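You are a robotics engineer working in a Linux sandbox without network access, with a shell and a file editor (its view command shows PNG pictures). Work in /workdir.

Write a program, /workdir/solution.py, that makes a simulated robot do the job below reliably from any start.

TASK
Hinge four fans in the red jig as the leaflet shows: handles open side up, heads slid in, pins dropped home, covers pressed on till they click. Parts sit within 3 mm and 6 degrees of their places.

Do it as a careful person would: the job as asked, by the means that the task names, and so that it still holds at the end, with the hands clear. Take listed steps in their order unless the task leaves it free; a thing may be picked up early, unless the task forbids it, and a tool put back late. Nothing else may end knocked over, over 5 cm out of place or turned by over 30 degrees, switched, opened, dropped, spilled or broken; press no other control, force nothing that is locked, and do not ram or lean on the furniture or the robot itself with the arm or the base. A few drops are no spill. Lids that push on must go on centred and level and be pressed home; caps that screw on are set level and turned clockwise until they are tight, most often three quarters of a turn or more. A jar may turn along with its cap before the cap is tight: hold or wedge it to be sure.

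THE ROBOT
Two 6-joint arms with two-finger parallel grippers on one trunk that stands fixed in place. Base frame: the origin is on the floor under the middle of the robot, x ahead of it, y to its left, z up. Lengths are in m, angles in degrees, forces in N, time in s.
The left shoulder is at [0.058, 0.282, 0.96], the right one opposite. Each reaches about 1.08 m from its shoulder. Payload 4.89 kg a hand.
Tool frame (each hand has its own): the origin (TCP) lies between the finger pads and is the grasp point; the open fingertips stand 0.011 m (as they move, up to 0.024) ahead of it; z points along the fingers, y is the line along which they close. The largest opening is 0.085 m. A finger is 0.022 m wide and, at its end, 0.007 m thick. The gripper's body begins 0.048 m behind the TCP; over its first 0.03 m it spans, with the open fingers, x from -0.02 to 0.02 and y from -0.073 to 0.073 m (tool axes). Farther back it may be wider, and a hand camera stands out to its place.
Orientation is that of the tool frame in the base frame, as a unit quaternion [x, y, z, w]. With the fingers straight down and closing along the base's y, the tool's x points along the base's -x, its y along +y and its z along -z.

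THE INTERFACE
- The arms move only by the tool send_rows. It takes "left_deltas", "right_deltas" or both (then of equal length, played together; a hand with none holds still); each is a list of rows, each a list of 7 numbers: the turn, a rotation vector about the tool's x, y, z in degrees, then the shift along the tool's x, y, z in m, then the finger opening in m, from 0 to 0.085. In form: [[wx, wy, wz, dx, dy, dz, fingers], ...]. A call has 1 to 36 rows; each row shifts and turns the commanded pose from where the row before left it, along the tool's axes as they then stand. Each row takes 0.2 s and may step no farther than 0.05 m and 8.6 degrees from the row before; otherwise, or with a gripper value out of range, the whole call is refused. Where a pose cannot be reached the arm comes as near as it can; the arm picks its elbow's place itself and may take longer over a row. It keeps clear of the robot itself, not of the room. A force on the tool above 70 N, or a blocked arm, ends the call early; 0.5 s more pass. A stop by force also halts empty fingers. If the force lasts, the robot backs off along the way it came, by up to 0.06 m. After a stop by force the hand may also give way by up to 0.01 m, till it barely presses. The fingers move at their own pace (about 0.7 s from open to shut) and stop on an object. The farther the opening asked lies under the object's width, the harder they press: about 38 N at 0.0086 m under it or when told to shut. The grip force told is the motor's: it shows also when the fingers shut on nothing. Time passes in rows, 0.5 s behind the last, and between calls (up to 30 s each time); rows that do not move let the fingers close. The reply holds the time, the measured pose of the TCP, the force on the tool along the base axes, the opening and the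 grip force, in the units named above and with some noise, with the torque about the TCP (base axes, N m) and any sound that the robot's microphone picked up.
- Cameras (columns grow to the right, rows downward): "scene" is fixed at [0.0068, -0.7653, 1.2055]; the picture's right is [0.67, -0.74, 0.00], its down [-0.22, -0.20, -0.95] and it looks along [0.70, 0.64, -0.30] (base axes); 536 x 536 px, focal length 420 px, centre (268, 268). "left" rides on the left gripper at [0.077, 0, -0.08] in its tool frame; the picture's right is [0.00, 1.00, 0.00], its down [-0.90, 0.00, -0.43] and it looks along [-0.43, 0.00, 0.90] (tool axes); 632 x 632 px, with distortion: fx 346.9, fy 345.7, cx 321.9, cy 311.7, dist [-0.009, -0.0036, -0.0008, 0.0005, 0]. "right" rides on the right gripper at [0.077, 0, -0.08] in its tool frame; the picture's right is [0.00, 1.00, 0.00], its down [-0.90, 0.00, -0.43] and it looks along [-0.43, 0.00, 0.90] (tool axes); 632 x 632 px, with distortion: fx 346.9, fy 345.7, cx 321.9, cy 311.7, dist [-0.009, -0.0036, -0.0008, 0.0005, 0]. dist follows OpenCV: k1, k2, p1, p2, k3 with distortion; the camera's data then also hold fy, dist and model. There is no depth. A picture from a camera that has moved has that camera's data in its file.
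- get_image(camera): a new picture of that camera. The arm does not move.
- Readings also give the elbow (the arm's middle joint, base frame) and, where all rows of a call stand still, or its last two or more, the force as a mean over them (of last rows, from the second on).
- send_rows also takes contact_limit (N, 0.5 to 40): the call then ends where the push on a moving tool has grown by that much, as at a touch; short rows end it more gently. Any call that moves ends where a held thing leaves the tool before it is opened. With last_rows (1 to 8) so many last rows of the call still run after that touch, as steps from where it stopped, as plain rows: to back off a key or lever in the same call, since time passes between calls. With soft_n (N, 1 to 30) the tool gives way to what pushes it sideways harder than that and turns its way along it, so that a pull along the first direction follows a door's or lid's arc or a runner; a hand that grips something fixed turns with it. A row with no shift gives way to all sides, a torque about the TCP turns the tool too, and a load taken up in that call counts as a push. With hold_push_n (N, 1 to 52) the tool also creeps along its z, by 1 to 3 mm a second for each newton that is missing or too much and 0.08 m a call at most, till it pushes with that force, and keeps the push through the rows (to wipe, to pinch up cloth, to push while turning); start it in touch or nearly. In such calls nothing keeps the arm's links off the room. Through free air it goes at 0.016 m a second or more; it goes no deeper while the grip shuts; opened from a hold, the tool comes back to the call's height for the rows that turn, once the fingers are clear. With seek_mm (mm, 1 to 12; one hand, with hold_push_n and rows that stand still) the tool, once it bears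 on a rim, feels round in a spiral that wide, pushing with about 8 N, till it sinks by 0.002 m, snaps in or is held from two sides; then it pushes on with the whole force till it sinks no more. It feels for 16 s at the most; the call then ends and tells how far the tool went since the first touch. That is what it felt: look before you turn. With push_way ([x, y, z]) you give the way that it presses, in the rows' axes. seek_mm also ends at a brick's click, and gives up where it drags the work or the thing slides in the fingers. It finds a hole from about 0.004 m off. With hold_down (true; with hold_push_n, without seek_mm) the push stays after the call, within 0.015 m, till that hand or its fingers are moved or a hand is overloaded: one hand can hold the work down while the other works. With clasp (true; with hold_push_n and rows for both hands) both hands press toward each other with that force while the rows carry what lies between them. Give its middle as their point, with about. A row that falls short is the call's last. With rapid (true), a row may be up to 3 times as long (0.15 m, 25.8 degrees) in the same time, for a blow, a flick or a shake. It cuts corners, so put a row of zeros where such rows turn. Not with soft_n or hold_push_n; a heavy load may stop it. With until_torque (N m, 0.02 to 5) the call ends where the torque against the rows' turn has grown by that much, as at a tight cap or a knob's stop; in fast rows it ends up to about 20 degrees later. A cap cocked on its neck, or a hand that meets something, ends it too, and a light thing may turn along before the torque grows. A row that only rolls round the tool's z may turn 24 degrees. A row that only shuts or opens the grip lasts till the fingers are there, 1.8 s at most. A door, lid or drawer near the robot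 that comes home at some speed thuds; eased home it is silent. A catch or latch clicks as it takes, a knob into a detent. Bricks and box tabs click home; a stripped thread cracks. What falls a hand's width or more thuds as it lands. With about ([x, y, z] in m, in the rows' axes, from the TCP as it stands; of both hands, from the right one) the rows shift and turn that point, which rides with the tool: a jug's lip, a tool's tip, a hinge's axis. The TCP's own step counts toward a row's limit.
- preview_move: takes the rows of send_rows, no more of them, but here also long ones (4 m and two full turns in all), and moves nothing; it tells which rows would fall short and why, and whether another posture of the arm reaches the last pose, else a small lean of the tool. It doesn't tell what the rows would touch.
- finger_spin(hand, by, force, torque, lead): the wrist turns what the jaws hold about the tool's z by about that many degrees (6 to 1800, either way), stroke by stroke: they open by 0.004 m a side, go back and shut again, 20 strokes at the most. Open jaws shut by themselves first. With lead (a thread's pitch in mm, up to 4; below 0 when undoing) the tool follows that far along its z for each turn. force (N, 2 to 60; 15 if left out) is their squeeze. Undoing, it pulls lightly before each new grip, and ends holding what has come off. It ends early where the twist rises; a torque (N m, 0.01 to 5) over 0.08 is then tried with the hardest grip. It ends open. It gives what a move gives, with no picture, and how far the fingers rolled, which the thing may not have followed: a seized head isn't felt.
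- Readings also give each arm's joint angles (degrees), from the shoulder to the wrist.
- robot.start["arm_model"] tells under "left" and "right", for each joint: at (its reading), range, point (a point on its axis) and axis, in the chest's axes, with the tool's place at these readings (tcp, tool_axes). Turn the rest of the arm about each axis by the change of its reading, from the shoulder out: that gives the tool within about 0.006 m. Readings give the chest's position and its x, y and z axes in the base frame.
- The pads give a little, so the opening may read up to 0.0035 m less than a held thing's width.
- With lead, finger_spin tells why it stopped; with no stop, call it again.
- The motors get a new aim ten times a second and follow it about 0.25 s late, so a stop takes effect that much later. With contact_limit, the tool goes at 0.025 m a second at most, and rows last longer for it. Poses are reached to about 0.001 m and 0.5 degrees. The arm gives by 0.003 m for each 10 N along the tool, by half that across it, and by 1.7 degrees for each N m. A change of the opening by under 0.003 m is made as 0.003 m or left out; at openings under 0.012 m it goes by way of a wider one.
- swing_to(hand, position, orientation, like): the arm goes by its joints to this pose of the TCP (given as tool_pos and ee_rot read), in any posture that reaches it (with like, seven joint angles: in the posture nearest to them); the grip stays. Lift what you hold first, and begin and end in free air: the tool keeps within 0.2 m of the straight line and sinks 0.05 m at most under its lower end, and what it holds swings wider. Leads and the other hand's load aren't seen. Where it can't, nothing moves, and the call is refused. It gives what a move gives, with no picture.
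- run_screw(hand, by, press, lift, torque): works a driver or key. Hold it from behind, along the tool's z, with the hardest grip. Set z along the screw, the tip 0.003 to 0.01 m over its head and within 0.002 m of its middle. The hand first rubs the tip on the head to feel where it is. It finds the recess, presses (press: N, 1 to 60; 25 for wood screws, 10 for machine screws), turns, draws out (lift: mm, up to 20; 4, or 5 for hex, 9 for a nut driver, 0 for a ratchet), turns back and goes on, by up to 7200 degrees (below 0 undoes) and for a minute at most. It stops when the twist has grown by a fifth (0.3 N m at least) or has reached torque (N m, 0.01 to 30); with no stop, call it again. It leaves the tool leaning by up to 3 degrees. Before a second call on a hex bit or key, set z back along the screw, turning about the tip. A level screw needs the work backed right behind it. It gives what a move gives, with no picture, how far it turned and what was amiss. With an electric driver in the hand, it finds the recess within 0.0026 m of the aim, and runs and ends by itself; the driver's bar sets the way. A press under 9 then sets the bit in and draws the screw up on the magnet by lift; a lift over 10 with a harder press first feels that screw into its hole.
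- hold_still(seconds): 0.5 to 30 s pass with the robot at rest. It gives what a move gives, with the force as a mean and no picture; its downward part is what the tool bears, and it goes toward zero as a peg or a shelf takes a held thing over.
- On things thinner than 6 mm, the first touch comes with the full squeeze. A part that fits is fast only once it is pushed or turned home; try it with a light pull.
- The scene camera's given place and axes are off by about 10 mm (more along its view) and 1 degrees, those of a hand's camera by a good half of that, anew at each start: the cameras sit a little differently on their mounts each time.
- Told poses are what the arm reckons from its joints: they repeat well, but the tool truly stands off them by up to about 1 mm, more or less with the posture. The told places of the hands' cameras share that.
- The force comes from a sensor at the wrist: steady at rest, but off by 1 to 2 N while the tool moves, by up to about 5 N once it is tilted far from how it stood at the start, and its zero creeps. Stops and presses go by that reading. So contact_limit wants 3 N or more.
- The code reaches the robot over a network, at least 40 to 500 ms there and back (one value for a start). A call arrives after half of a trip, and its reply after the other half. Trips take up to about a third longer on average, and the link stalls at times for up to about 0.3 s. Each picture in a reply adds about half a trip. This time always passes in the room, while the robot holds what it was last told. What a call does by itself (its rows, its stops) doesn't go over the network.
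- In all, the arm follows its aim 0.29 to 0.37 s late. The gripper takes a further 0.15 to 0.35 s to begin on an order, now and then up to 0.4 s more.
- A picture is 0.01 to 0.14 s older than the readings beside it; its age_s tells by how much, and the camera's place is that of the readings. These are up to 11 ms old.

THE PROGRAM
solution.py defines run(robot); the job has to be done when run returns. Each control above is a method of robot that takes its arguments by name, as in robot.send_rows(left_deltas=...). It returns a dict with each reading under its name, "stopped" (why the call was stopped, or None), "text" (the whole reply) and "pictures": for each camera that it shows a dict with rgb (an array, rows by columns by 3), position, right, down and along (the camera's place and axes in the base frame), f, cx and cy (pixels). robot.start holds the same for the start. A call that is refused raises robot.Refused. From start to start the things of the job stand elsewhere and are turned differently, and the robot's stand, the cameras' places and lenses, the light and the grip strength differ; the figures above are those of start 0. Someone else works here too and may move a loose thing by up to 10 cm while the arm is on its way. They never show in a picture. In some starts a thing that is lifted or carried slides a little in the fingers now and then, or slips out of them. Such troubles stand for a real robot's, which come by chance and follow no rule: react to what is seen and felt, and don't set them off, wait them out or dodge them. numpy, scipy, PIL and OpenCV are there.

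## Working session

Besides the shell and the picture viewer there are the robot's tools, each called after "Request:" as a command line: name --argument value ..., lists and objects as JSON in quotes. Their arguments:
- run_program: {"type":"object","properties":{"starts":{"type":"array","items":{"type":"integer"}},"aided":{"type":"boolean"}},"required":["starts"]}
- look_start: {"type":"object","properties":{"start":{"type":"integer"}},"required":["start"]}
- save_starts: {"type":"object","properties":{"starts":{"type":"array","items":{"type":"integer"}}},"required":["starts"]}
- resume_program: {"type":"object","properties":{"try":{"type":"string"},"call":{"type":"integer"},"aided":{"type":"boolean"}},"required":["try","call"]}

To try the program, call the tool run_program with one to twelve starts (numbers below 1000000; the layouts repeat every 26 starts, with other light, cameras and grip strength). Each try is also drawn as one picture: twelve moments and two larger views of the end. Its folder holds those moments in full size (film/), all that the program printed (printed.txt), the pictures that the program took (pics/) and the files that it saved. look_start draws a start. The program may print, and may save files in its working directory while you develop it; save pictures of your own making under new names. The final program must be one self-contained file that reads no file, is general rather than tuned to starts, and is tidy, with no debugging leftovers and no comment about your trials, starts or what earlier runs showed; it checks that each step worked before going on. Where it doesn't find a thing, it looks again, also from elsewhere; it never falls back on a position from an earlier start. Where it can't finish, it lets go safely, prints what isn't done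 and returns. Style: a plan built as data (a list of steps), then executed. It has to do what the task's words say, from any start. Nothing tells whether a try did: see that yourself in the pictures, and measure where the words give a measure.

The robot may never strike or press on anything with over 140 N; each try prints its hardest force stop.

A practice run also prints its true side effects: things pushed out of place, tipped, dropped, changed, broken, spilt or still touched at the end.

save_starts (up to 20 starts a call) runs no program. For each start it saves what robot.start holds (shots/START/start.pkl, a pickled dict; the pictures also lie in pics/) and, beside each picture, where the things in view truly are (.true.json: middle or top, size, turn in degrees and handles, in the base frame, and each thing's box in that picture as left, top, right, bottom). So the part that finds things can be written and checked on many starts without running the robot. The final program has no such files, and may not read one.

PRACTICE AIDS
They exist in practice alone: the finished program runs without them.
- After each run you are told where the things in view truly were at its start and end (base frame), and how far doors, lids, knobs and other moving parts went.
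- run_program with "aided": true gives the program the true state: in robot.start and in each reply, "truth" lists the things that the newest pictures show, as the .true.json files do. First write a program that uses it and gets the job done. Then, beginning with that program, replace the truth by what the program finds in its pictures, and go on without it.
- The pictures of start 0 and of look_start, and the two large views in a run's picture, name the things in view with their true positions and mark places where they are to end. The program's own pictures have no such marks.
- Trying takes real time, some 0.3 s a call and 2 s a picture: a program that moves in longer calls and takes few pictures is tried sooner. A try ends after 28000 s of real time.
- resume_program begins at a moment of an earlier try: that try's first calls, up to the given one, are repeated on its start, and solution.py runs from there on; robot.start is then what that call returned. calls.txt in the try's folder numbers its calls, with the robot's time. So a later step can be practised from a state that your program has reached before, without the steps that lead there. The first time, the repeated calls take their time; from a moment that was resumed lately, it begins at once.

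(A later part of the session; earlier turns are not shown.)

View /workdir/dev/o.png

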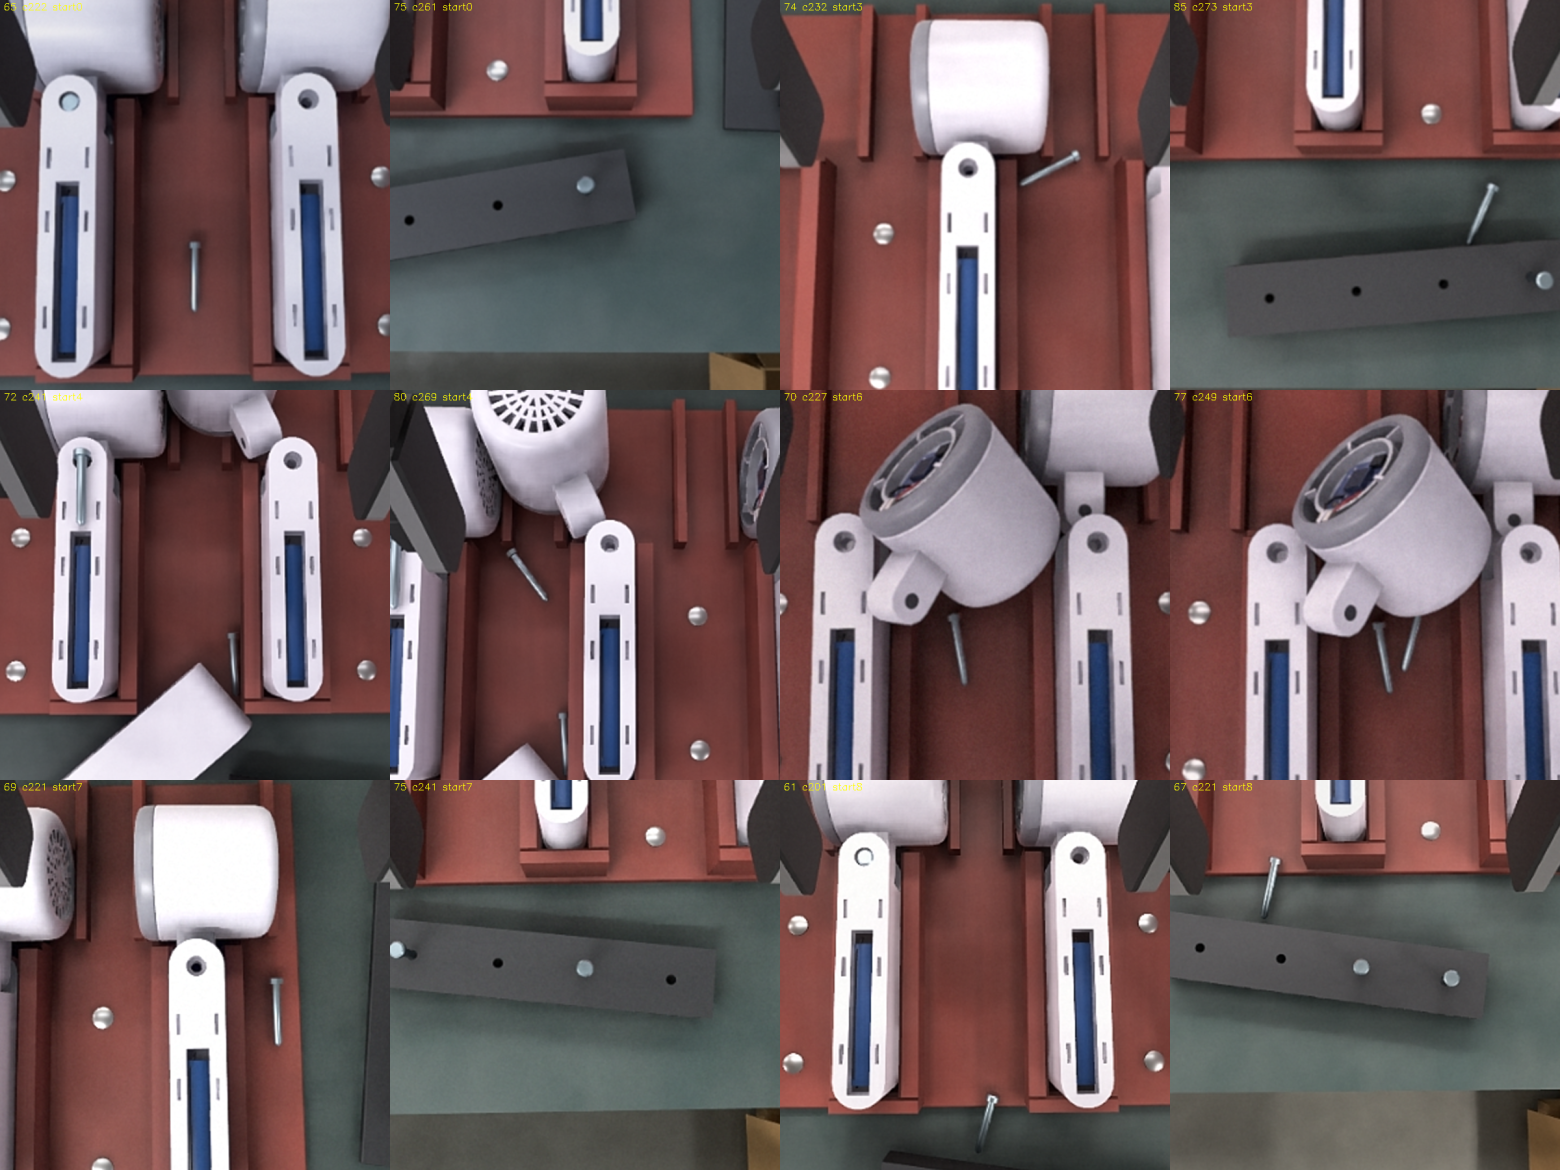

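```bash
cd /workdir; cat build.sh; wc -l src/* dev/*.py; cat src/a_geometry.py src/b_shapes.py
```

```text
#!/bin/bash
# build.sh [dev files...]: the program's parts, then any development hooks
cd /workdir; cat src/[a-z]_*.py > solution.py; cp solution.py dev/lib.py
for f in "$@"; do cat src/dev_$f.py >> solution.py; done
python3 -m py_compile solution.py && wc -l solution.py
   179 src/a_geometry.py
   199 src/b_shapes.py
   179 src/c_vision.py
   211 src/d_arm.py
    87 src/dev_common.py
    31 src/dev_drop.py
    14 src/dev_gather.py
   210 src/e_parts.py
    87 src/f_find.py
   175 src/g_moves.py
   377 src/h_job.py
    30 src/i_run.py
    54 dev/ba.py
    27 dev/ba2.py
    40 dev/base.py
    10 dev/cams.py
    11 dev/crop.py
    75 dev/edge.py
    44 dev/fitjig.py
    69 dev/fitparts.py
    18 dev/kin.py
    22 dev/layouts.py
  1647 dev/lib.py
  1284 dev/lib_v1.py
    11 dev/mos.py
    14 dev/mosaic.py
    54 dev/off.py
    23 dev/ortho.py
    48 dev/plan_all.py
    18 dev/refit.py
    22 dev/searches.py
     5 dev/show.py
    13 dev/t.py
    12 dev/tab.py
    16 dev/why.py
  5316 total
"""Hinge four fans in the red jig: handles in, heads slid on, pins dropped, covers pressed on.

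Lengths are in millimetres and angles in degrees; a pose is a 4 x 4 matrix. Once the jig is
found, everything is reckoned in its frame: z up from the bench, x away from the robot.
"""
from collections import Counter, namedtuple
from dataclasses import dataclass
from functools import cache, cached_property
from itertools import product

import cv2
import numpy as np
from scipy.optimize import least_squares
from scipy.spatial.transform import Rotation


class Trouble(Exception):
    """A step did not work."""


# ---------------------------------------------------------------------------- geometry

X, Y, Z = np.eye(3)
NONE, ORIGIN = np.zeros(3), np.eye(4)
DOWN = np.diag([-1.0, 1.0, -1.0, 1.0])


def frame(position=NONE, rotvec=NONE):
    """The pose with this position and rotation vector."""
    pose = np.eye(4)
    pose[:3, :3] = cv2.Rodrigues(np.radians(np.array(rotvec, float)))[0]
    pose[:3, 3] = position
    return pose


def shift(x=0.0, y=0.0, z=0.0):
    return frame((x, y, z))


def turn(axis, angle):
    return frame(NONE, axis * angle)


def frames(twists):
    """A stack of poses from rows of position and rotation vector."""
    poses = np.tile(ORIGIN, (len(twists), 1, 1))
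    poses[:, :3, :3] = Rotation.from_rotvec(twists[:, 3:], degrees=True).as_matrix()
    poses[:, :3, 3] = twists[:, :3]
    return poses


def grid(x=(0,), y=(0,), z=(0,), roll=(0,), pitch=(0,), yaw=(0,)):
    """Moves: all combinations of the given values along and about x, y and z."""
    return frames(np.array(list(product(x, y, z, roll, pitch, yaw)), float))


def span(reach, step):
    return np.arange(-reach, reach + 1e-6, step)


def inverse(pose):
    return np.linalg.inv(pose)


def apply(pose, points):
    """Points carried by a pose, or by each of a stack of poses."""
    moved = np.asarray(points, float) @ np.swapaxes(pose[..., :3, :3], -1, -2)
    return moved + (pose[:, None, :3, 3] if pose.ndim == 3 else pose[:3, 3])


def twist(pose):
    """Position and rotation vector of a pose, as six numbers."""
    return np.r_[pose[:3, 3], Rotation.from_matrix(pose[:3, :3]).as_rotvec(degrees=True)]


def apart(a, b):
    """Distance and angle between two poses."""
    step = twist(inverse(a) @ b)
    return np.linalg.norm(step[:3]), np.linalg.norm(step[3:])


def sits(pose, seat, distance, angle):
    """Whether a pose is within this distance and angle of another."""
    off = apart(pose, seat)
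    return off[0] < distance and off[1] < angle


def unit(vectors):
    return vectors / np.maximum(np.linalg.norm(vectors, axis=-1, keepdims=True), 1e-9)


def wrap(angle):
    return (angle + 180.0) % 360.0 - 180.0


def heading(pose):
    return np.degrees(np.arctan2(pose[..., 1, 0], pose[..., 0, 0]))


def leaning(tool):
    """The angle of the fingers from straight down."""
    return np.degrees(np.arccos(np.clip(-tool[..., 2, 2], -1, 1)))


def pointing(yaw=0.0, tilt=0.0):
    """Tool axes with the fingers down, turned by yaw and tilted to point away from the camera's side."""
    return turn(Z, yaw) @ turn(Y, -tilt) @ DOWN


def levelled(pose, point=NONE):
    """In the frame of a pose: the frame at the point whose axes are the world's."""
    level = inverse(pose)
    level[:3, 3] = point
    return level


def about(point, moves):
    """The moves, made about this point instead of the origin."""
    return shift(*point) @ moves @ shift(*-np.array(point))


def outside(gaps):
    """Distance from a box, given how far a point lies beyond each pair of its faces."""
    return np.linalg.norm(np.maximum(gaps, 0), axis=-1) + np.minimum(gaps.max(-1), 0)


class Box:
    """A box between two corners, given in the frame of a pose. Its edges along z may be rounded."""

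    def __init__(self, low, high, pose=ORIGIN, radius=0.0):
        self.low, self.high = np.minimum(low, high).astype(float), np.maximum(low, high).astype(float)
        self.pose, self.back, self.radius = pose, inverse(pose), radius
        self.corners = apply(pose, list(product(*zip(self.low, self.high))))

    def moved(self, pose, margin=0.0):
        return Box(self.low - margin, self.high + margin, pose @ self.pose, self.radius)

    def lattice(self, step=14.0):
        """Points spread evenly over and through the box."""
        counts = np.ceil((self.high - self.low) / step).astype(int) + 1
        points = np.array(list(product(*map(np.linspace, self.low, self.high, counts))))
        inset = self.radius * (X + Y)
        core = np.clip(points, self.low + inset, self.high - inset)
        length = np.minimum(np.linalg.norm(points - core, axis=1, keepdims=True), self.radius)
        return apply(self.pose, core + length * unit(points - core))

    def distance(self, points):
        """Distance of points from the box, below zero inside."""
        local = apply(self.back, points)
        gaps = np.maximum(self.low - local, local - self.high)
        if self.radius:
            gaps = np.stack([outside(gaps[..., :2] + self.radius) - self.radius, gaps[..., 2]], -1)
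        return outside(gaps)

    def hides(self, eye, points):
        """Which of the points lie behind the box, seen from the eye."""
        local = apply(self.back, points)
        ray = apply(self.back, eye) - local + 1e-9
        a, b = (self.low - local) / ray, (self.high - local) / ray
        enter, leave = np.minimum(a, b).max(-1), np.maximum(a, b).min(-1)
        return (leave > np.maximum(enter, 0.005)) & (enter < 1)


def room_round(points, sizes, obstacles):
    """For each row of balls, the least distance of any of them from the obstacles, up to 20."""
    flat, sizes = points.reshape(-1, 3), np.broadcast_to(sizes, points.shape[:2]).ravel()
    order = np.argsort(flat[:, 2] - sizes)
    flat, sizes, room = flat[order], sizes[order], np.full(len(order), 20.0)
    x, y, bottoms, reach = flat[:, 0].copy(), flat[:, 1].copy(), flat[:, 2] - sizes, sizes + 20
    for box in obstacles:
        low, high = box.corners.min(0), box.corners.max(0)
        few = slice(np.searchsorted(bottoms, high[2] + 20))
        near = np.flatnonzero((y[few] > low[1] - reach[few]) & (y[few] < high[1] + reach[few]))
        near = near[(x[near] > low[0] - reach[near]) & (x[near] < high[0] + reach[near])]
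        room[near] = np.minimum(room[near], box.distance(flat[near]) - sizes[near])
    room[order] = room.copy()
    return room.reshape(points.shape[:2]).min(1)


# ---------------------------------------------------------------------------- the things' shapes

FRONT, BACK, GRAZING, NOT_BACK, ALWAYS = (0.18, 2), (-2, -0.03), (-0.05, 0.05), (-0.03, 2), (-2, 2)


class Shape:
    """What a camera sees of a thing: points on its edges, in the thing's own frame.

    Each point has the edge's direction (none on a curved face, where the edge is the
    skyline) and the way to the brighter side (none if unknown). It shows while, for each
    of its two faces, the cosine between the normal and the way to the camera is within limits.
    """

    def __init__(self, layer, solids, screens=()):
        self.layer, self.solids, self.screens = layer, list(solids), list(screens)
        self.table = np.zeros((0, 19))

    def add(self, points, along, bright, face=NONE, limits=ALWAYS, other=NONE, other_limits=ALWAYS):
        columns = points, along, bright, face, limits, other, other_limits
        rows = np.hstack([np.broadcast_to(column, (len(points), np.shape(column)[-1])) for column in columns])
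        self.table = np.vstack([self.table, rows])

    def line(self, a, b, count, *looks):
        self.add(*straight(a, b, count), *looks)

    def rim(self, points, along, face, other, pale=True):
        """An edge between two faces: a skyline while one of them shows, a crease while both do."""
        self.add(points, along, -other * pale, other, BACK, face, NOT_BACK)
        self.add(points, along, -face * pale, face, BACK, other, FRONT)
        self.add(points, along, (face - other) * pale, face, FRONT, other, FRONT)

    def seen_from(self, eye, up):
        """Points, their edges' directions and bright sides that show from the eye, with the light from above."""
        points, along, bright, face, limits, other, other_limits = np.split(self.table, [3, 6, 9, 12, 14, 17], axis=1)
        ray, shown = unit(eye - points), np.ones(len(points), bool)
        for normal, (least, most) in ((face, limits.T), (other, other_limits.T)):
            cosine = (ray * normal).sum(1)
            shown &= (cosine > least) & (cosine < most)
        for box in self.screens:
            shown[shown] = ~box.hides(eye, points[shown])
        along = np.where(along.any(1, keepdims=True), along, np.cross(face, ray))
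        crease = (limits[:, 0] == FRONT[0]) & (other_limits[:, 0] == FRONT[0])
        bright = bright * np.where(crease, np.round(bright @ up), 1)[:, None]
        return points[shown], along[shown], bright[shown]


def straight(a, b, count):
    """Points and directions along a line."""
    a, b = np.array(a, float), np.array(b, float)
    return a + np.outer((np.arange(count) + 0.5) / count, b - a), np.tile(unit(b - a), (count, 1))


def arc(centre, radius, count, start=0.0, end=360.0, u=X, v=Y):
    """Points, directions and outward normals along an arc in the plane of u and v."""
    angle = np.radians(start + (end - start) * (np.arange(count) + 0.5) / count)[:, None]
    out = np.cos(angle) * u + np.sin(angle) * v
    return np.array(centre) + radius * out, np.cos(angle) * v - np.sin(angle) * u, out


def rounded(middle, radius, straights, start):
    """The same round a half-round end on the +x side of the middle, with straight sides back to start."""
    x, y, z = middle
    pieces = [arc(middle, radius, 12, -90, 90)]
    for side in (1, -1):
        points, along = straight((start, y + side * radius, z), (x, y + side * radius, z), straights)
        pieces.append((points, along, np.tile(side * Y, (straights, 1))))
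    return [np.vstack(piece) for piece in zip(*pieces)]


def stadium(half_length, radius, z):
    """The same round a bar with two half-round ends."""
    half = rounded((half_length - radius, 0, z), radius, 8, 0)
    return [np.vstack([piece, piece * (-1, -1, 1)]) for piece in half]


LANES = (135.0, 45.0, -45.0, -135.0)     # pocket centres along the jig's y
PLATE = Box((-65.6, -184.5, 0), (143.4, 184.5, 6))
POCKET_FLOOR, WALL_TOP = 15.0, 28.0
HANDLE_TOP, HINGE_X = 39.3, 46.0         # the handle's top face and its pin hole
LUG_HOLE = np.array([-42.5, 4.6, 8.0])   # from the middle of the head's drum
DRUM = 28.0
PIN_LENGTH = 32.0
BOLTS = [Box((x - 6, y - 6, 6), (x + 6, y + 6, 8), radius=6) for x in (-40, 30) for y in (-90, 90)]


def jig_shape():
    """Origin on the bench under the middle of the pockets, x towards the rails."""
    walls = []
    for y in LANES:
        walls += [Box((-64, y + s * 11, 0), (57, y + s * 20, WALL_TOP)) for s in (1, -1)]
        walls += [Box((-64, y - 20, 0), (-57, y + 20, WALL_TOP)), Box((57, y - 20, 0), (61, y + 20, 22)),
                  Box((63, y + 23.5, 0), (142, y + 29.5, 16)), Box((63, y - 32.5, 0), (142, y - 38.5, 16))]
    jig = Shape('red', [PLATE] + walls, [wall.moved(ORIGIN, -0.6) for wall in walls])
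    (near, right, _), (far, left, top) = PLATE.low, PLATE.high
    jig.line((near, right, top), (near, left, top), 30, X, -X, BACK)
    jig.line((far, right, top), (far, left, top), 30, -X, X, BACK)
    for s in (1, -1):
        jig.line((near, s * left, top), (far, s * left, top), 20, -s * Y, s * Y, BACK)
    for y in LANES:
        for s in (1, -1):
            for offset, z, *looks in ((20, WALL_TOP, Z, s * Y, FRONT), (20, WALL_TOP, -s * Y, s * Y, BACK),
                                      (20, top, s * Y, s * Y, FRONT), (11, 26.5, Z, -s * Y, FRONT)):
                jig.line((-57, y + s * offset, z), (57, y + s * offset, z), 10, *looks)
            jig.line((57, y + s * 13, WALL_TOP), (57, y + s * 20, WALL_TOP), 2, -X)
            inner, outer = y - 4.5 + s * 28, y - 4.5 + s * 34
            for offset, z, *looks in ((outer, 16, Z, s * Y, FRONT), (outer, top, s * Y, s * Y, FRONT),
                                      (inner, 14.5, Z, -s * Y, FRONT), (inner, top, -s * Y, -s * Y, FRONT)):
                jig.line((63, offset, z), (142, offset, z), 6, *looks)
        for x, half, z, *looks in ((-64.1, 20, WALL_TOP, X), (-64.1, 20, top, -X, -X, FRONT),
                                   (-57, 10, 26.5, Z, X, FRONT), (61, 20, 22, -X), (61, 20, top, X, X, FRONT)):
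            jig.line((x, y - half, z), (x, y + half, z), 6, *looks)
    return jig


def handle_shape():
    """Origin under its middle, x towards the fork, z to the open side."""
    fork, floor, ceiling = 35.0, 11.1, 27.5
    handle = Shape('grey', [Box((-56.5, -10.5, 0), (56.5, 10.5, HANDLE_TOP), radius=10.5)],
                   [Box((-46, -10, 0.6), (fork - 0.5, 10, 38.7)), Box((fork, -7, 0.6), (53, 7, floor - 0.6)),
                    Box((fork, -7, ceiling + 0.6), (53, 7, 38.7))])
    for z, face in ((HANDLE_TOP, Z), (0.4, -Z)):
        points, along, out = stadium(56.4, 10.5, z)
        handle.rim(points, along, face, out)
    for z, face in ((floor, Z), (ceiling, -Z)):
        points, along, out = rounded((HINGE_X, 0, z), 10.5, 2, fork)
        handle.rim(points[::2], along[::2], face, out[::2])
    for x, heights, start in ((-46, np.linspace(4, 35, 6), 90), (46, (3, 8, 31, 36), -90)):
        for z in heights:
            points, _, out = arc((x, 0, z), 10.5, 31, start, start + 180)
            handle.add(points, NONE, -out, out, GRAZING)
    handle.add(*arc((HINGE_X, 0, HANDLE_TOP), 3.9, 16), Z, FRONT)
    for s in (1, -1):
        handle.rim(*straight((fork, s * 10.5, floor), (fork, s * 10.5, ceiling), 5), s * Y, X)
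        handle.line((-50.9, s * 4.3, HANDLE_TOP), (15, s * 4.3, HANDLE_TOP), 12, s * Y, Z, FRONT)
    handle.line((-50.9, -3, HANDLE_TOP), (-50.9, 3, HANDLE_TOP), 4, -X, Z, FRONT)
    handle.line((15, -3, HANDLE_TOP), (15, 3, HANDLE_TOP), 4, X, Z, FRONT)
    return handle


def head_shape():
    """Origin in the middle of the drum, which lies along y with the grille at +y; the lug points along -x."""
    x, y, z = LUG_HOLE
    drum = Box((-DRUM, -DRUM, -27.5), (DRUM, DRUM, 27.5), turn(X, 90), DRUM)
    head = Shape('grey', [drum, Box((-50.2, y - 7.6, -z), (-20, y + 7.6, z), radius=7.5)],
                 [Box((-19, -26, -19), (19, 26, 19), turn(Y, angle)) for angle in (0, 30, 60)]
                 + [Box((-47, y - 6, 0.5 - z), (-20, y + 6, z - 0.5))])
    for along_drum in np.linspace(-16, 16, 9):
        points, _, out = arc((0, along_drum, 0), DRUM + 0.2, 72, u=X, v=Z)
        head.add(points, NONE, -out, out, GRAZING)
    points, along, out = arc((0, 20.1, 0), DRUM + 0.2, 36, u=X, v=Z)
    head.add(points, along, -Y, out, (0.3, 2))
    for s, radius, end in ((1, 26.4, 27.6), (-1, 24.9, -26.9)):
        for rim, distance, limits in ((radius, end, (-0.7, -0.03)), (radius + 0.6, end - s, (0.1, 0.7)),
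                                      (DRUM, s * 22.5, (0.7, 2)), (DRUM, s * 22.5, (-2, -0.7))):
            points, along, out = arc((0, distance, 0), rim, 36, u=X, v=Z)
            if limits[0] > 0:
                head.add(points, along, -out, s * Y, limits, out, BACK)
            else:
                head.add(points, along, -s * Y, s * Y, limits, out, NOT_BACK)
    for s in (1, -1):
        head.add(*arc((x, y, s * z), 2.5, 14), s * Z, FRONT)
        points, along, out = (piece * (-1, 1, 1) for piece in rounded((-x, y, s * z), 7.6, 5, 31))
        head.rim(points, along, s * Z, out)
    return head


def cover_shape():
    """Origin in the middle of its top face; underneath it has a rib."""
    cover = Shape('grey', [Box((-56.5, -10.3, -3), (56.5, 10.3, 0), radius=10.3), Box((-15, -3.8, -6), (15, 3.8, -3))],
                  [Box((-50, -9, -2.2), (50, 9, -0.4))])
    for z, face in ((0.0, Z), (-2.6, -Z)):
        points, along, out = stadium(55.9, 10.2, z)
        cover.add(points, along, NONE, out, BACK, face, NOT_BACK)
    for s in (1, -1):
        for z, limits in ((-6, ALWAYS), (-3, FRONT)):
            cover.line((-14, s * 3.8, z), (14, s * 3.8, z), 7, NONE, s * Y, limits, -Z, FRONT)
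            cover.line((s * 14.7, -3, z), (s * 14.7, 3, z), 2, NONE, s * X, limits, -Z, FRONT)
    return cover


def pin_shape():
    """Origin in the middle of its head's top, the shank along -z."""
    pin = Shape('grey', [Box((-3.5, -3.5, -2.5), (3.5, 3.5, 0), radius=3.5),
                         Box((-2, -2, -PIN_LENGTH), (2, 2, -2.5), radius=2)], [Box((-2.3, -2.3, -2), (2.3, 2.3, -0.5))])
    points, along, out = arc((0, 0, -0.3), 3.3, 20)
    pin.add(points, along, NONE, Z, FRONT)
    pin.add(points, along, NONE, Z, (-2, FRONT[0]), out, (0.4, 2))
    for radius, heights in ((3.4, (-0.8, -1.3, -1.8)), (2.0, np.linspace(-6, 1.5 - PIN_LENGTH, 16))):
        for z in heights:
            points, _, out = arc((0, 0, z), radius, 63)
            pin.add(points, NONE, NONE, out, GRAZING)
    points, along, out = arc((0, 0, 0.3 - PIN_LENGTH), 1.8, 16)
    pin.add(points, along, NONE, out, (0.25, 2))
    return pin


JIG = jig_shape()
```

```bash
cd /workdir; cat src/c_vision.py src/d_arm.py
```

```text
# ---------------------------------------------------------------------------- pictures

def fingertip(gap):
    """How far the fingertips stand ahead of the TCP at this opening."""
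    return np.sqrt(57.5 ** 2 - (gap / 2 - 5.5) ** 2) - 33.0


def finger_boxes(gap):
    """Boxes round the palm, the fingers and their links, in the tool frame."""
    inner, tip = gap / 2, fingertip(gap)
    link = shift(0, 13, -77.5) @ turn(X, -np.degrees(np.arcsin((inner - 5.5) / 57.5)))
    finger = [Box((-12, inner, tip - 38), (12, inner + 13, tip + 0.5)),
              Box((-15, inner - 1, tip - 62), (15, inner + 33, tip - 33)),
              Box((-20, -7, 0), (20, 7, 64), link),
              Box((-13, inner + 19, -95), (13, max(inner + 33, 64), tip - 44))]
    return finger + [box.moved(turn(Z, 180)) for box in finger] + [Box((-38, -38, -130), (38, 38, -63))]


class View:
    """One picture of a hand's camera."""

    def __init__(self, picture, arm):
        axes = np.column_stack([picture['right'], picture['down'], picture['along']])
        self.told = arm.placed(picture['position'], Rotation.from_matrix(axes))
        if arm.mount is None:
            arm.mount = inverse(arm.pose) @ self.told
        self.arm, self.tool, self.rgb = arm, self.told @ inverse(arm.mount), np.asarray(picture['rgb'])
        self.fingers = [box.moved(self.tool, 0.5) for box in finger_boxes(arm.width)]
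        self.focal = np.array([picture['f'], picture.get('fy', picture['f'])])
        self.centre = np.array([picture['cx'], picture['cy']])
        self.lens = np.array(picture.get('dist', np.zeros(5)), float)
        self.layers = {}

    @property
    def pose(self):
        return self.told @ self.arm.mount_error

    def project(self, points):
        pose = self.pose
        local = (points - pose[:3, 3]) @ pose[:3, :3]
        depth = np.maximum(local[..., 2], 1e-3)
        x, y = np.clip(local[..., 0] / depth, -2, 2), np.clip(local[..., 1] / depth, -2, 2)
        k1, k2, p1, p2, k3 = self.lens
        r2 = x * x + y * y
        gain = 1 + r2 * (k1 + r2 * (k2 + r2 * k3))
        bent = np.stack([x * gain + 2 * p1 * x * y + p2 * (r2 + 2 * x * x),
                         y * gain + 2 * p2 * x * y + p1 * (r2 + 2 * y * y)], -1)
        return bent * self.focal + self.centre

    def shows(self, points, screens=()):
        """Which of the points lie in the picture, with neither the fingers nor a screen before them."""
        pixels, eye = self.project(points), self.pose[:3, 3]
        shown = ((pixels > 6) & (pixels < np.array(self.rgb.shape[1::-1]) - 7)).all(-1)
        for box in self.fingers + list(screens):
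            shown &= ~box.hides(eye, points)
        return shown

    def layer(self, name):
        """One number for each pixel."""
        if name not in self.layers:
            red, green, blue = cv2.split(self.rgb.astype(np.float32))
            if name == 'red':
                layer = red
            elif name == 'grey':
                layer = (red + green + blue) / 3
            elif name == 'redness':
                layer = np.clip((red - np.maximum(green, blue)) / (red + 25) * 5 - 0.6, 0, 1)
            else:
                layer = np.full_like(red, 1.0)
                for box in self.fingers:
                    outline = self.project(box.corners).astype(np.int32)
                    cv2.fillConvexPoly(layer, cv2.convexHull(outline), 0.0)
            self.layers[name] = layer
        return self.layers[name]

    def sample(self, name, pixels):
        pixels = pixels.astype(np.float32)
        return cv2.remap(self.layer(name), pixels[..., 0], pixels[..., 1], cv2.INTER_LINEAR)

    def edges(self, shape, pose, screens=()):
        """The shape's edge points that show, with their pixels, normals in the picture and bright sides."""
        points, along, bright = shape.seen_from(apply(inverse(pose), self.pose[:3, 3]), pose[2, :3])
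        points, along, bright = apply(pose, points), along @ pose[:3, :3].T, bright @ pose[:3, :3].T
        shown = self.shows(points, screens)
        points, along, bright = points[shown], along[shown], bright[shown]
        pixels = self.project(points)
        normals = unit(self.project(points + 0.1 * along) - pixels) @ np.array([[0.0, 1.0], [-1.0, 0.0]])
        sides = np.sign(((self.project(points + 0.1 * bright) - pixels) * normals).sum(1))
        return points, pixels, normals, sides

    def nearest_edges(self, name, pixels, normals, sides, reach):
        """Offset and contrast of the best brightness step along each normal, and where all is glaring white."""
        steps = np.arange(-reach - 1, reach + 1.01, 0.5)
        line = pixels[:, None] + steps[:, None] * normals[:, None]
        across = (normals[:, ::-1] * (1, -1))[:, None]
        spots = [(line + k * across).astype(np.float32) for k in (-1, 0, 1)]
        profile = sum(cv2.remap(self.layer(name), s[..., 0], s[..., 1], cv2.INTER_CUBIC) for s in spots) / 3
        slope = profile[:, 2:] - profile[:, :-2]
        slope = np.where(sides[:, None] == 0, np.abs(slope), slope * sides[:, None])
        before, at, after = slope[:, :-2], slope[:, 1:-1], slope[:, 2:]
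        worth = np.where((at >= before) & (at > after), np.sqrt(np.maximum(at, 0)), 0)
        worth = worth * np.exp(-0.5 * (steps[2:-2] / reach) ** 2)
        best = np.arange(len(pixels)), worth.argmax(1)
        bend = np.minimum(before[best] - 2 * at[best] + after[best], -1e-6)
        offsets = steps[2:-2][best[1]] + np.clip(0.25 * (before[best] - after[best]) / bend, -0.5, 0.5)
        return offsets, np.where(worth[best] > 0, at[best], 0), profile.min(1) > 238


Fit = namedtuple('Fit', 'pose score count')
LEAST_CONTRAST = 4.0


def fit(shape, pose, views, slack, reaches=(4, 3, 2, 1.5, 1.5), screens=(), pivot=ORIGIN):
    """Move the shape until its edges lie on those in the pictures.

    slack tells how far it may be off, along and about the axes of the pivot (a frame that rides
    on the shape). The score is the share of its edge points that then have an edge under them.
    """
    start, stiffness = pose @ pivot, 1 / np.array(slack, float) ** 2
    score = count = 0
    for reach in reaches:
        axes, rows = pose @ pivot, [np.zeros((0, 9))]
        for view in views:
            points, pixels, normals, sides = view.edges(shape, pose, screens)
            if len(points):
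                pull = np.stack([((view.project(points + 0.1 * axis) - pixels) * normals).sum(1) * 10
                                 for axis in axes[:3, :3].T], 1)
                rows.append(np.column_stack([pull, np.radians(np.cross(apply(inverse(axes), points), pull)),
                                             *view.nearest_edges(shape.layer, pixels, normals, sides, reach)]))
        rows = np.vstack(rows)
        slopes, offsets, found, glare = rows[:, :6], rows[:, 6], rows[:, 7] > LEAST_CONTRAST, rows[:, 8] > 0
        drift, step = twist(inverse(start) @ axes), np.zeros(6)
        for width in (1.0, 0.5, 0.25, 0.2, 0.2):
            weights = found / (1 + ((offsets - slopes @ step) / (width * reach)) ** 2)
            step = np.linalg.solve(slopes.T @ (slopes * weights[:, None]) + np.diag(stiffness),
                                   slopes.T @ (weights * offsets) - stiffness * drift)
        pose = axes @ frame(step[:3], step[3:]) @ inverse(pivot)
        near = np.maximum(0.7, 0.3 * np.linalg.norm(slopes[:, :3], axis=1))
        hits = found & (np.abs(offsets - slopes @ step) < near)
        count = (hits | ~glare).sum()
        score = hits.sum() / max(count, 20)
    return Fit(pose, score, count)


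def hunt(shape, pose, views, moves, blur=2.0, screens=()):
    """The pose after that one of the moves which lays the shape best on the pictures' edges."""
    total = np.zeros(len(moves))
    for view in views:
        points, _, normals, sides = view.edges(shape, pose, screens)
        if not len(points):
            continue
        few = slice(None, None, 1 + len(points) // 250)
        soft = cv2.GaussianBlur(view.layer(shape.layer), (0, 0), blur)
        pixels = view.project(apply(pose @ moves, apply(inverse(pose), points[few]))).astype(np.float32)
        slope = sum(cv2.remap(cv2.Sobel(soft, -1, 1 - k, k, scale=blur / 8), pixels[..., 0], pixels[..., 1],
                              cv2.INTER_LINEAR) * normals[few, k] for k in (0, 1))
        total += np.tanh(np.where(sides[few] == 0, np.abs(slope), slope * sides[few]) / 12).sum(1)
    return pose @ moves[total.argmax()]


class Sheet:
    """A level sheet of square cells, onto which pictures are laid."""

    def __init__(self, middle, half_x, half_y, cell):
        self.cell = cell
        x, y = np.meshgrid(span(half_x, cell), span(half_y, cell))
        self.points = np.stack([x, y, 0 * x], -1) + middle

    def laid(self, view, name):
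        """The layer seen from straight above, and where the picture has it."""
        pixels = view.project(self.points)
        return view.sample(name, pixels), view.sample('free', pixels) > 0.99


def rotated(pattern, angle):
    middle = (np.array(pattern.shape[::-1]) - 1) / 2
    return cv2.warpAffine(pattern, cv2.getRotationMatrix2D(tuple(middle), -angle, 1), pattern.shape[::-1])


# ---------------------------------------------------------------------------- the arms

UPPER_ARM, FOREARM, SIDEWAYS, WRIST, HAND, LINK = 425.0, 392.0, 134.0, 100.0, 242.0, 46.0
FULL_STRETCH = 809.0      # shoulder to wrist, short of a straight elbow
OPEN, PAD = 85.0, 11.0    # the widest opening, and half the width of a finger
BENCH = 760.0             # about the height of the bench; the jig then tells it exactly
BENCH_EDGE = -175.0
ROOM = 12.0               # kept free round the arm and its load on the way
UNSEEN = Box((BENCH_EDGE, -2000, 0), (1500, 2000, 70))      # holds the parts, wherever they may lie

Posture = namedtuple('Posture', 'spare stretch links')


def hand_balls(gap):
    """Balls (x, y, z, radius) that fill the gripper, its camera and its flange, in the tool frame."""
    inner, tip = gap / 2, fingertip(gap)
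    finger = [(x, inner + out, tip - 1, 1) for x in (-10, 10) for out in (1, 6)]
    finger += [(x, inner + 3.5, tip - 3.5, 3.5) for x in (-7.5, -2.5, 2.5, 7.5)]
    finger += [(x, inner + 6, tip - back, 6) for x in (-6, 6) for back in (12, 22, 32)]
    finger += [(x, inner + out, tip - back, 9) for x in (-5, 5) for out, back in ((10, 42), (24, 51))]
    finger += [(x, inner + 7, tip - 45, 7) for x in (-13, 13)]
    finger += [(0, 0.5 * inner + 36, tip - 64, 14), (0, 55, -78, 17), (0, 20, -72, 22)]
    body = [(0, 0, z, 42) for z in range(-95, -245, -28)]
    body += [(x, 0, z, 21) for x, z in ((79, -90), (84, -100), (65, -107), (48, -113))] + [(-40, 0, -98, 26)]
    return np.array(finger + [(x, -y, z, r) for x, y, z, r in finger] + body, float)


def hand_boxes(gap):
    """Boxes round the same."""
    return finger_boxes(gap) + [Box((-42, -42, -245), (42, 42, -63), radius=42),
                                Box((30, -22, -134), (105, 22, -69)), Box((-66, -26, -124), (-30, 26, -72))]


class Arm:
    """One arm: where it can go, how it gets there, what it holds and what it last felt."""

    def __init__(self, robot, name):
        self.robot, self.name, self.side = robot, name, 1 if name == 'left' else -1
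        self.origin = ORIGIN
        self.base = 1000 * np.add(robot.start['chest position'], robot.start['arm_model'][name]['point'][0])
        self.home = shift(*self.base + (420, 0, 170)) @ pointing()
        self.heard = ''
        self.read(robot.start)
        self.aim, self.gap = self.pose, min(self.width, OPEN)
        self.mount, self.mount_error = None, ORIGIN
        self.load, self.hold = None, None
        self.reckon_from(shift(z=BENCH))

    def reckon_from(self, origin):
        """From now on give all poses in the frame of this one."""
        back = inverse(origin)
        self.origin, self.home, self.pose, self.aim = (back @ p for p in (self.origin, self.home, self.pose, self.aim))
        self.base = apply(back, self.base)

    def placed(self, position, rotation):
        return self.origin @ frame(1000 * np.array(position), rotation.as_rotvec(degrees=True))

    def read(self, reply):
        own = {key[len(self.name) + 1:]: value for key, value in reply.items() if key.startswith(self.name)}
        self.pose = self.placed(own['tool_pos'], Rotation.from_quat(own['ee_rot']))
        self.width, self.force, self.stopped = 1000 * own['grip_width'], np.array(own['ft_force']), reply['stopped']
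        self.heard += ' '.join(line for line in reply['text'].splitlines() if line.startswith('heard'))

    def posture(self, poses):
        """For a stack of tool poses: the reach to spare (below zero: none), the stretch, points along the links."""
        z = poses[:, :3, 2]
        centre = poses[:, :3, 3] - HAND * z - self.base
        radius = np.sqrt(np.maximum(centre[:, 0] ** 2 + centre[:, 1] ** 2 - SIDEWAYS ** 2, 1.0))
        azimuth = np.arctan2(centre[:, 1], centre[:, 0]) + self.side * np.arctan2(SIDEWAYS, radius)
        left = np.stack([-np.sin(azimuth), np.cos(azimuth), 0 * azimuth], 1)
        link = unit(np.cross(z, left))
        inner = centre - WRIST * link
        outer = inner + self.side * SIDEWAYS * left
        stretch = np.linalg.norm(outer, axis=1)
        share = np.minimum((stretch ** 2 + UPPER_ARM ** 2 - FOREARM ** 2) / (2 * stretch), UPPER_ARM)[:, None]
        elbow = unit(outer) * share + np.cross(unit(outer), left) * np.sqrt(UPPER_ARM ** 2 - share ** 2)
        roll = np.degrees(np.arccos(np.clip(-(poses[:, :3, 0] * link).sum(1), -1, 1)))
        bend = np.degrees(np.arccos(np.minimum(np.abs((z * left).sum(1)), 1)))
        spare = np.min([FULL_STRETCH - stretch, stretch - 250, 5 * (171 - roll), 5 * (bend - 22)], 0)
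        links = ((elbow, outer, 9), (outer + self.side * 15 * left, inner, 5), (inner, centre, 4))
        points = np.stack([a + k * (b - a) for a, b, count in links for k in np.linspace(0, 1, count)], 1)
        return Posture(spare, stretch, self.base + points)

    def clearance(self, poses, balls, obstacles):
        """For each pose, the least distance of the links and of the hand's balls from the obstacles."""
        links = self.posture(poses).links
        sizes = np.r_[balls[:, 3], np.full(links.shape[1], LINK)]
        return room_round(np.concatenate([apply(poses, balls[:, :3]), links], 1), sizes, obstacles)

    def boxes(self):
        """The hand and the links as they now stand, for the other arm to keep clear of."""
        cubes = [Box(point - LINK, point + LINK) for point in self.posture(self.aim[None]).links[0]]
        return cubes + [box.moved(self.aim) for box in hand_boxes(self.width)]

    def load_points(self):
        return apply(inverse(self.hold.pose), self.load.hull)

    def bulk(self):
        """The hand's balls together with its load."""
        if self.load is None:
            return np.vstack([hand_balls(self.gap), hand_balls(self.width)])
        return np.vstack([hand_balls(self.width), np.pad(self.load_points(), ((0, 0), (0, 1)))])

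    def has_grip(self):
        """Whether the fingers are stopped by something short of the opening asked."""
        return self.width > self.gap + 2.5

    def between(self, a, b, step=40.0):
        """Poses on the straight way from a to b, with the hand rolling the way round that its joint allows."""
        ends = []
        for pose in (a, b):
            lean = unit(np.cross(-Z, pose[:3, 2])) * leaning(pose)
            out = pose[:3, 3] - HAND * pose[:3, 2] - self.base
            ahead = np.degrees(np.arctan2(out[1], out[0]) + self.side * SIDEWAYS / np.hypot(*out[:2]))
            ends.append(np.r_[pose[:3, 3], lean, ahead + wrap(heading(frame(NONE, -lean) @ pose @ DOWN) - ahead)])
        change = ends[1] - ends[0]
        count = int(max(np.linalg.norm(change[:3]) / step, np.linalg.norm(change[3:]) / 7.5)) + 1
        states = [ends[0] + change * (k + 1) / count for k in range(count)]
        return [frame(state[:3], state[3:6]) @ pointing(state[6]) for state in states]

    def drawn_in(self, poses, least=0.0):
        """A pose or a stack of them moved towards the arm's base: by least, and on until within reach."""
        stack = np.array(poses).reshape(-1, 4, 4)
        inward = unit((self.base - stack[:, :3, 3]) * (1, 1, 0))
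        stack[:, :3, 3] += least * inward
        for _ in range(5):
            stack[:, :3, 3] += np.maximum(self.posture(stack).stretch - FULL_STRETCH + 1, 0)[:, None] * inward
        return stack.reshape(np.shape(poses))

    def flight(self, marks, obstacles, ceiling):
        """A way through the marks that is raised just clear of what lies under it. None if there is none."""
        track = np.array(marks[:1] + [pose for a, b in zip(marks, marks[1:]) for pose in self.between(a, b, 20)])
        if self.load is None:
            obstacles = obstacles + [UNSEEN]
        else:
            track[1:-1, 2, 3] += ROOM + 1 - apply(track[1:-1], self.load_points())[..., 2].min(1)
        balls, heights = self.bulk(), np.full(len(track), np.inf)
        for rise in range(0, ceiling, 4):
            low = np.isinf(heights)
            if low.any():
                poses = self.drawn_in(shift(z=rise) @ track[low])
                heights[low] = np.where(self.clearance(poses, balls, obstacles) > ROOM, poses[:, 2, 3], np.inf)
        if np.isinf(heights).any():
            return None
        rows = np.arange(len(track))
        track[:, 2, 3] = (heights - 12 * np.maximum(np.abs(rows - rows[:, None]) - 1, 0)).max(1)
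        way = self.drawn_in(track)
        if self.posture(way).spare.min() < 0 or self.clearance(way, balls, obstacles).min() < ROOM - 3:
            return None
        if self.load is not None:
            fronts = apply(way, self.load_points())[..., 0].min(1)
            if fronts.min() < min(BENCH_EDGE + 15, fronts[0] - 5):
                return None
        return self.between(marks[0], way[0], 12) + list(way) + [way[-1]] + self.between(way[-1], marks[-1], 12)

    def route(self, goal, obstacles, detours=()):
        """A way to the goal: by one of the detours, straight, or swung in towards the arm's base."""
        swings = [[self.drawn_in(end, inward) for end in (self.aim, goal)] for inward in (45, 100, 200)]
        tries = product((110, 320), [*detours, [], *swings]) if self.posture(goal[None]).spare[0] > 0 else ()
        ways = (self.flight([self.aim, *marks, goal], obstacles, ceiling) for ceiling, marks in tries)
        return next(filter(None, ways), None)

    def play(self, poses, rest=0, **options):
        """Send the tool through the poses; False if the move was stopped on the way."""
        rows, aims = [], [self.aim]
        for pose in list(poses) + [poses[-1] if poses else self.aim] * rest:
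            for part in [pose] if sits(pose, aims[-1], 48, 8.4) else self.between(aims[-1], pose):
                step = twist(inverse(aims[-1]) @ part)
                rows.append([*map(float, step[3:]), *map(float, step[:3] / 1000), self.gap / 1000])
                aims.append(part)
        for first in range(0, len(rows), 36):
            self.read(self.robot.send_rows(**{self.name + '_deltas': rows[first:first + 36]}, **options))
            if self.stopped:
                self.aim = self.pose
                return False
        # The rows are steps, so the aim kept here is drawn to where the tool has come to rest.
        lag = twist(inverse(aims[-1]) @ self.pose)
        share = 0.0 if not rest else 1.0 if np.linalg.norm(lag[:3]) > 1.5 else 0.4
        self.aim = aims[-1] @ frame(share * lag[:3], share * lag[3:])
        return True

    def slide(self, goal, step=20.0, rest=0, **options):
        return self.play(self.between(self.aim, goal, step), rest, **options)

    def set_fingers(self, gap):
        self.gap = float(np.clip(gap, 0, OPEN))
        return self.play([], rest=3)

    def travel(self, goal, obstacles, detours=()):
        """Go to the goal through free air."""
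        way = self.route(goal, obstacles, detours)
        if way is None:
            raise Trouble(f'the {self.name} arm finds no free way')
        arrived = self.play(way, rest=2)
        if arrived and 1.5 < apart(self.pose, goal)[0] < 12:
            arrived = self.slide(goal, rest=2)
        if not arrived or apart(self.pose, goal)[0] > 4:
            raise Trouble(f'the {self.name} arm was held up: {self.stopped}')

    def look(self):
        view = View(self.robot.get_image(camera=self.name)['pictures'][self.name], self)
        self.pose = view.tool
        return view

    def viewpoint(self, target, distance, yaw=0.0, tilt=0.0):
        """The tool pose within reach from which the camera best looks at the target."""
        turned = pointing(yaw, tilt)
        camera = turned @ self.mount
        return self.drawn_in(shift(*(target - distance * camera[:3, 2] - camera[:3, 3])) @ turned)
```

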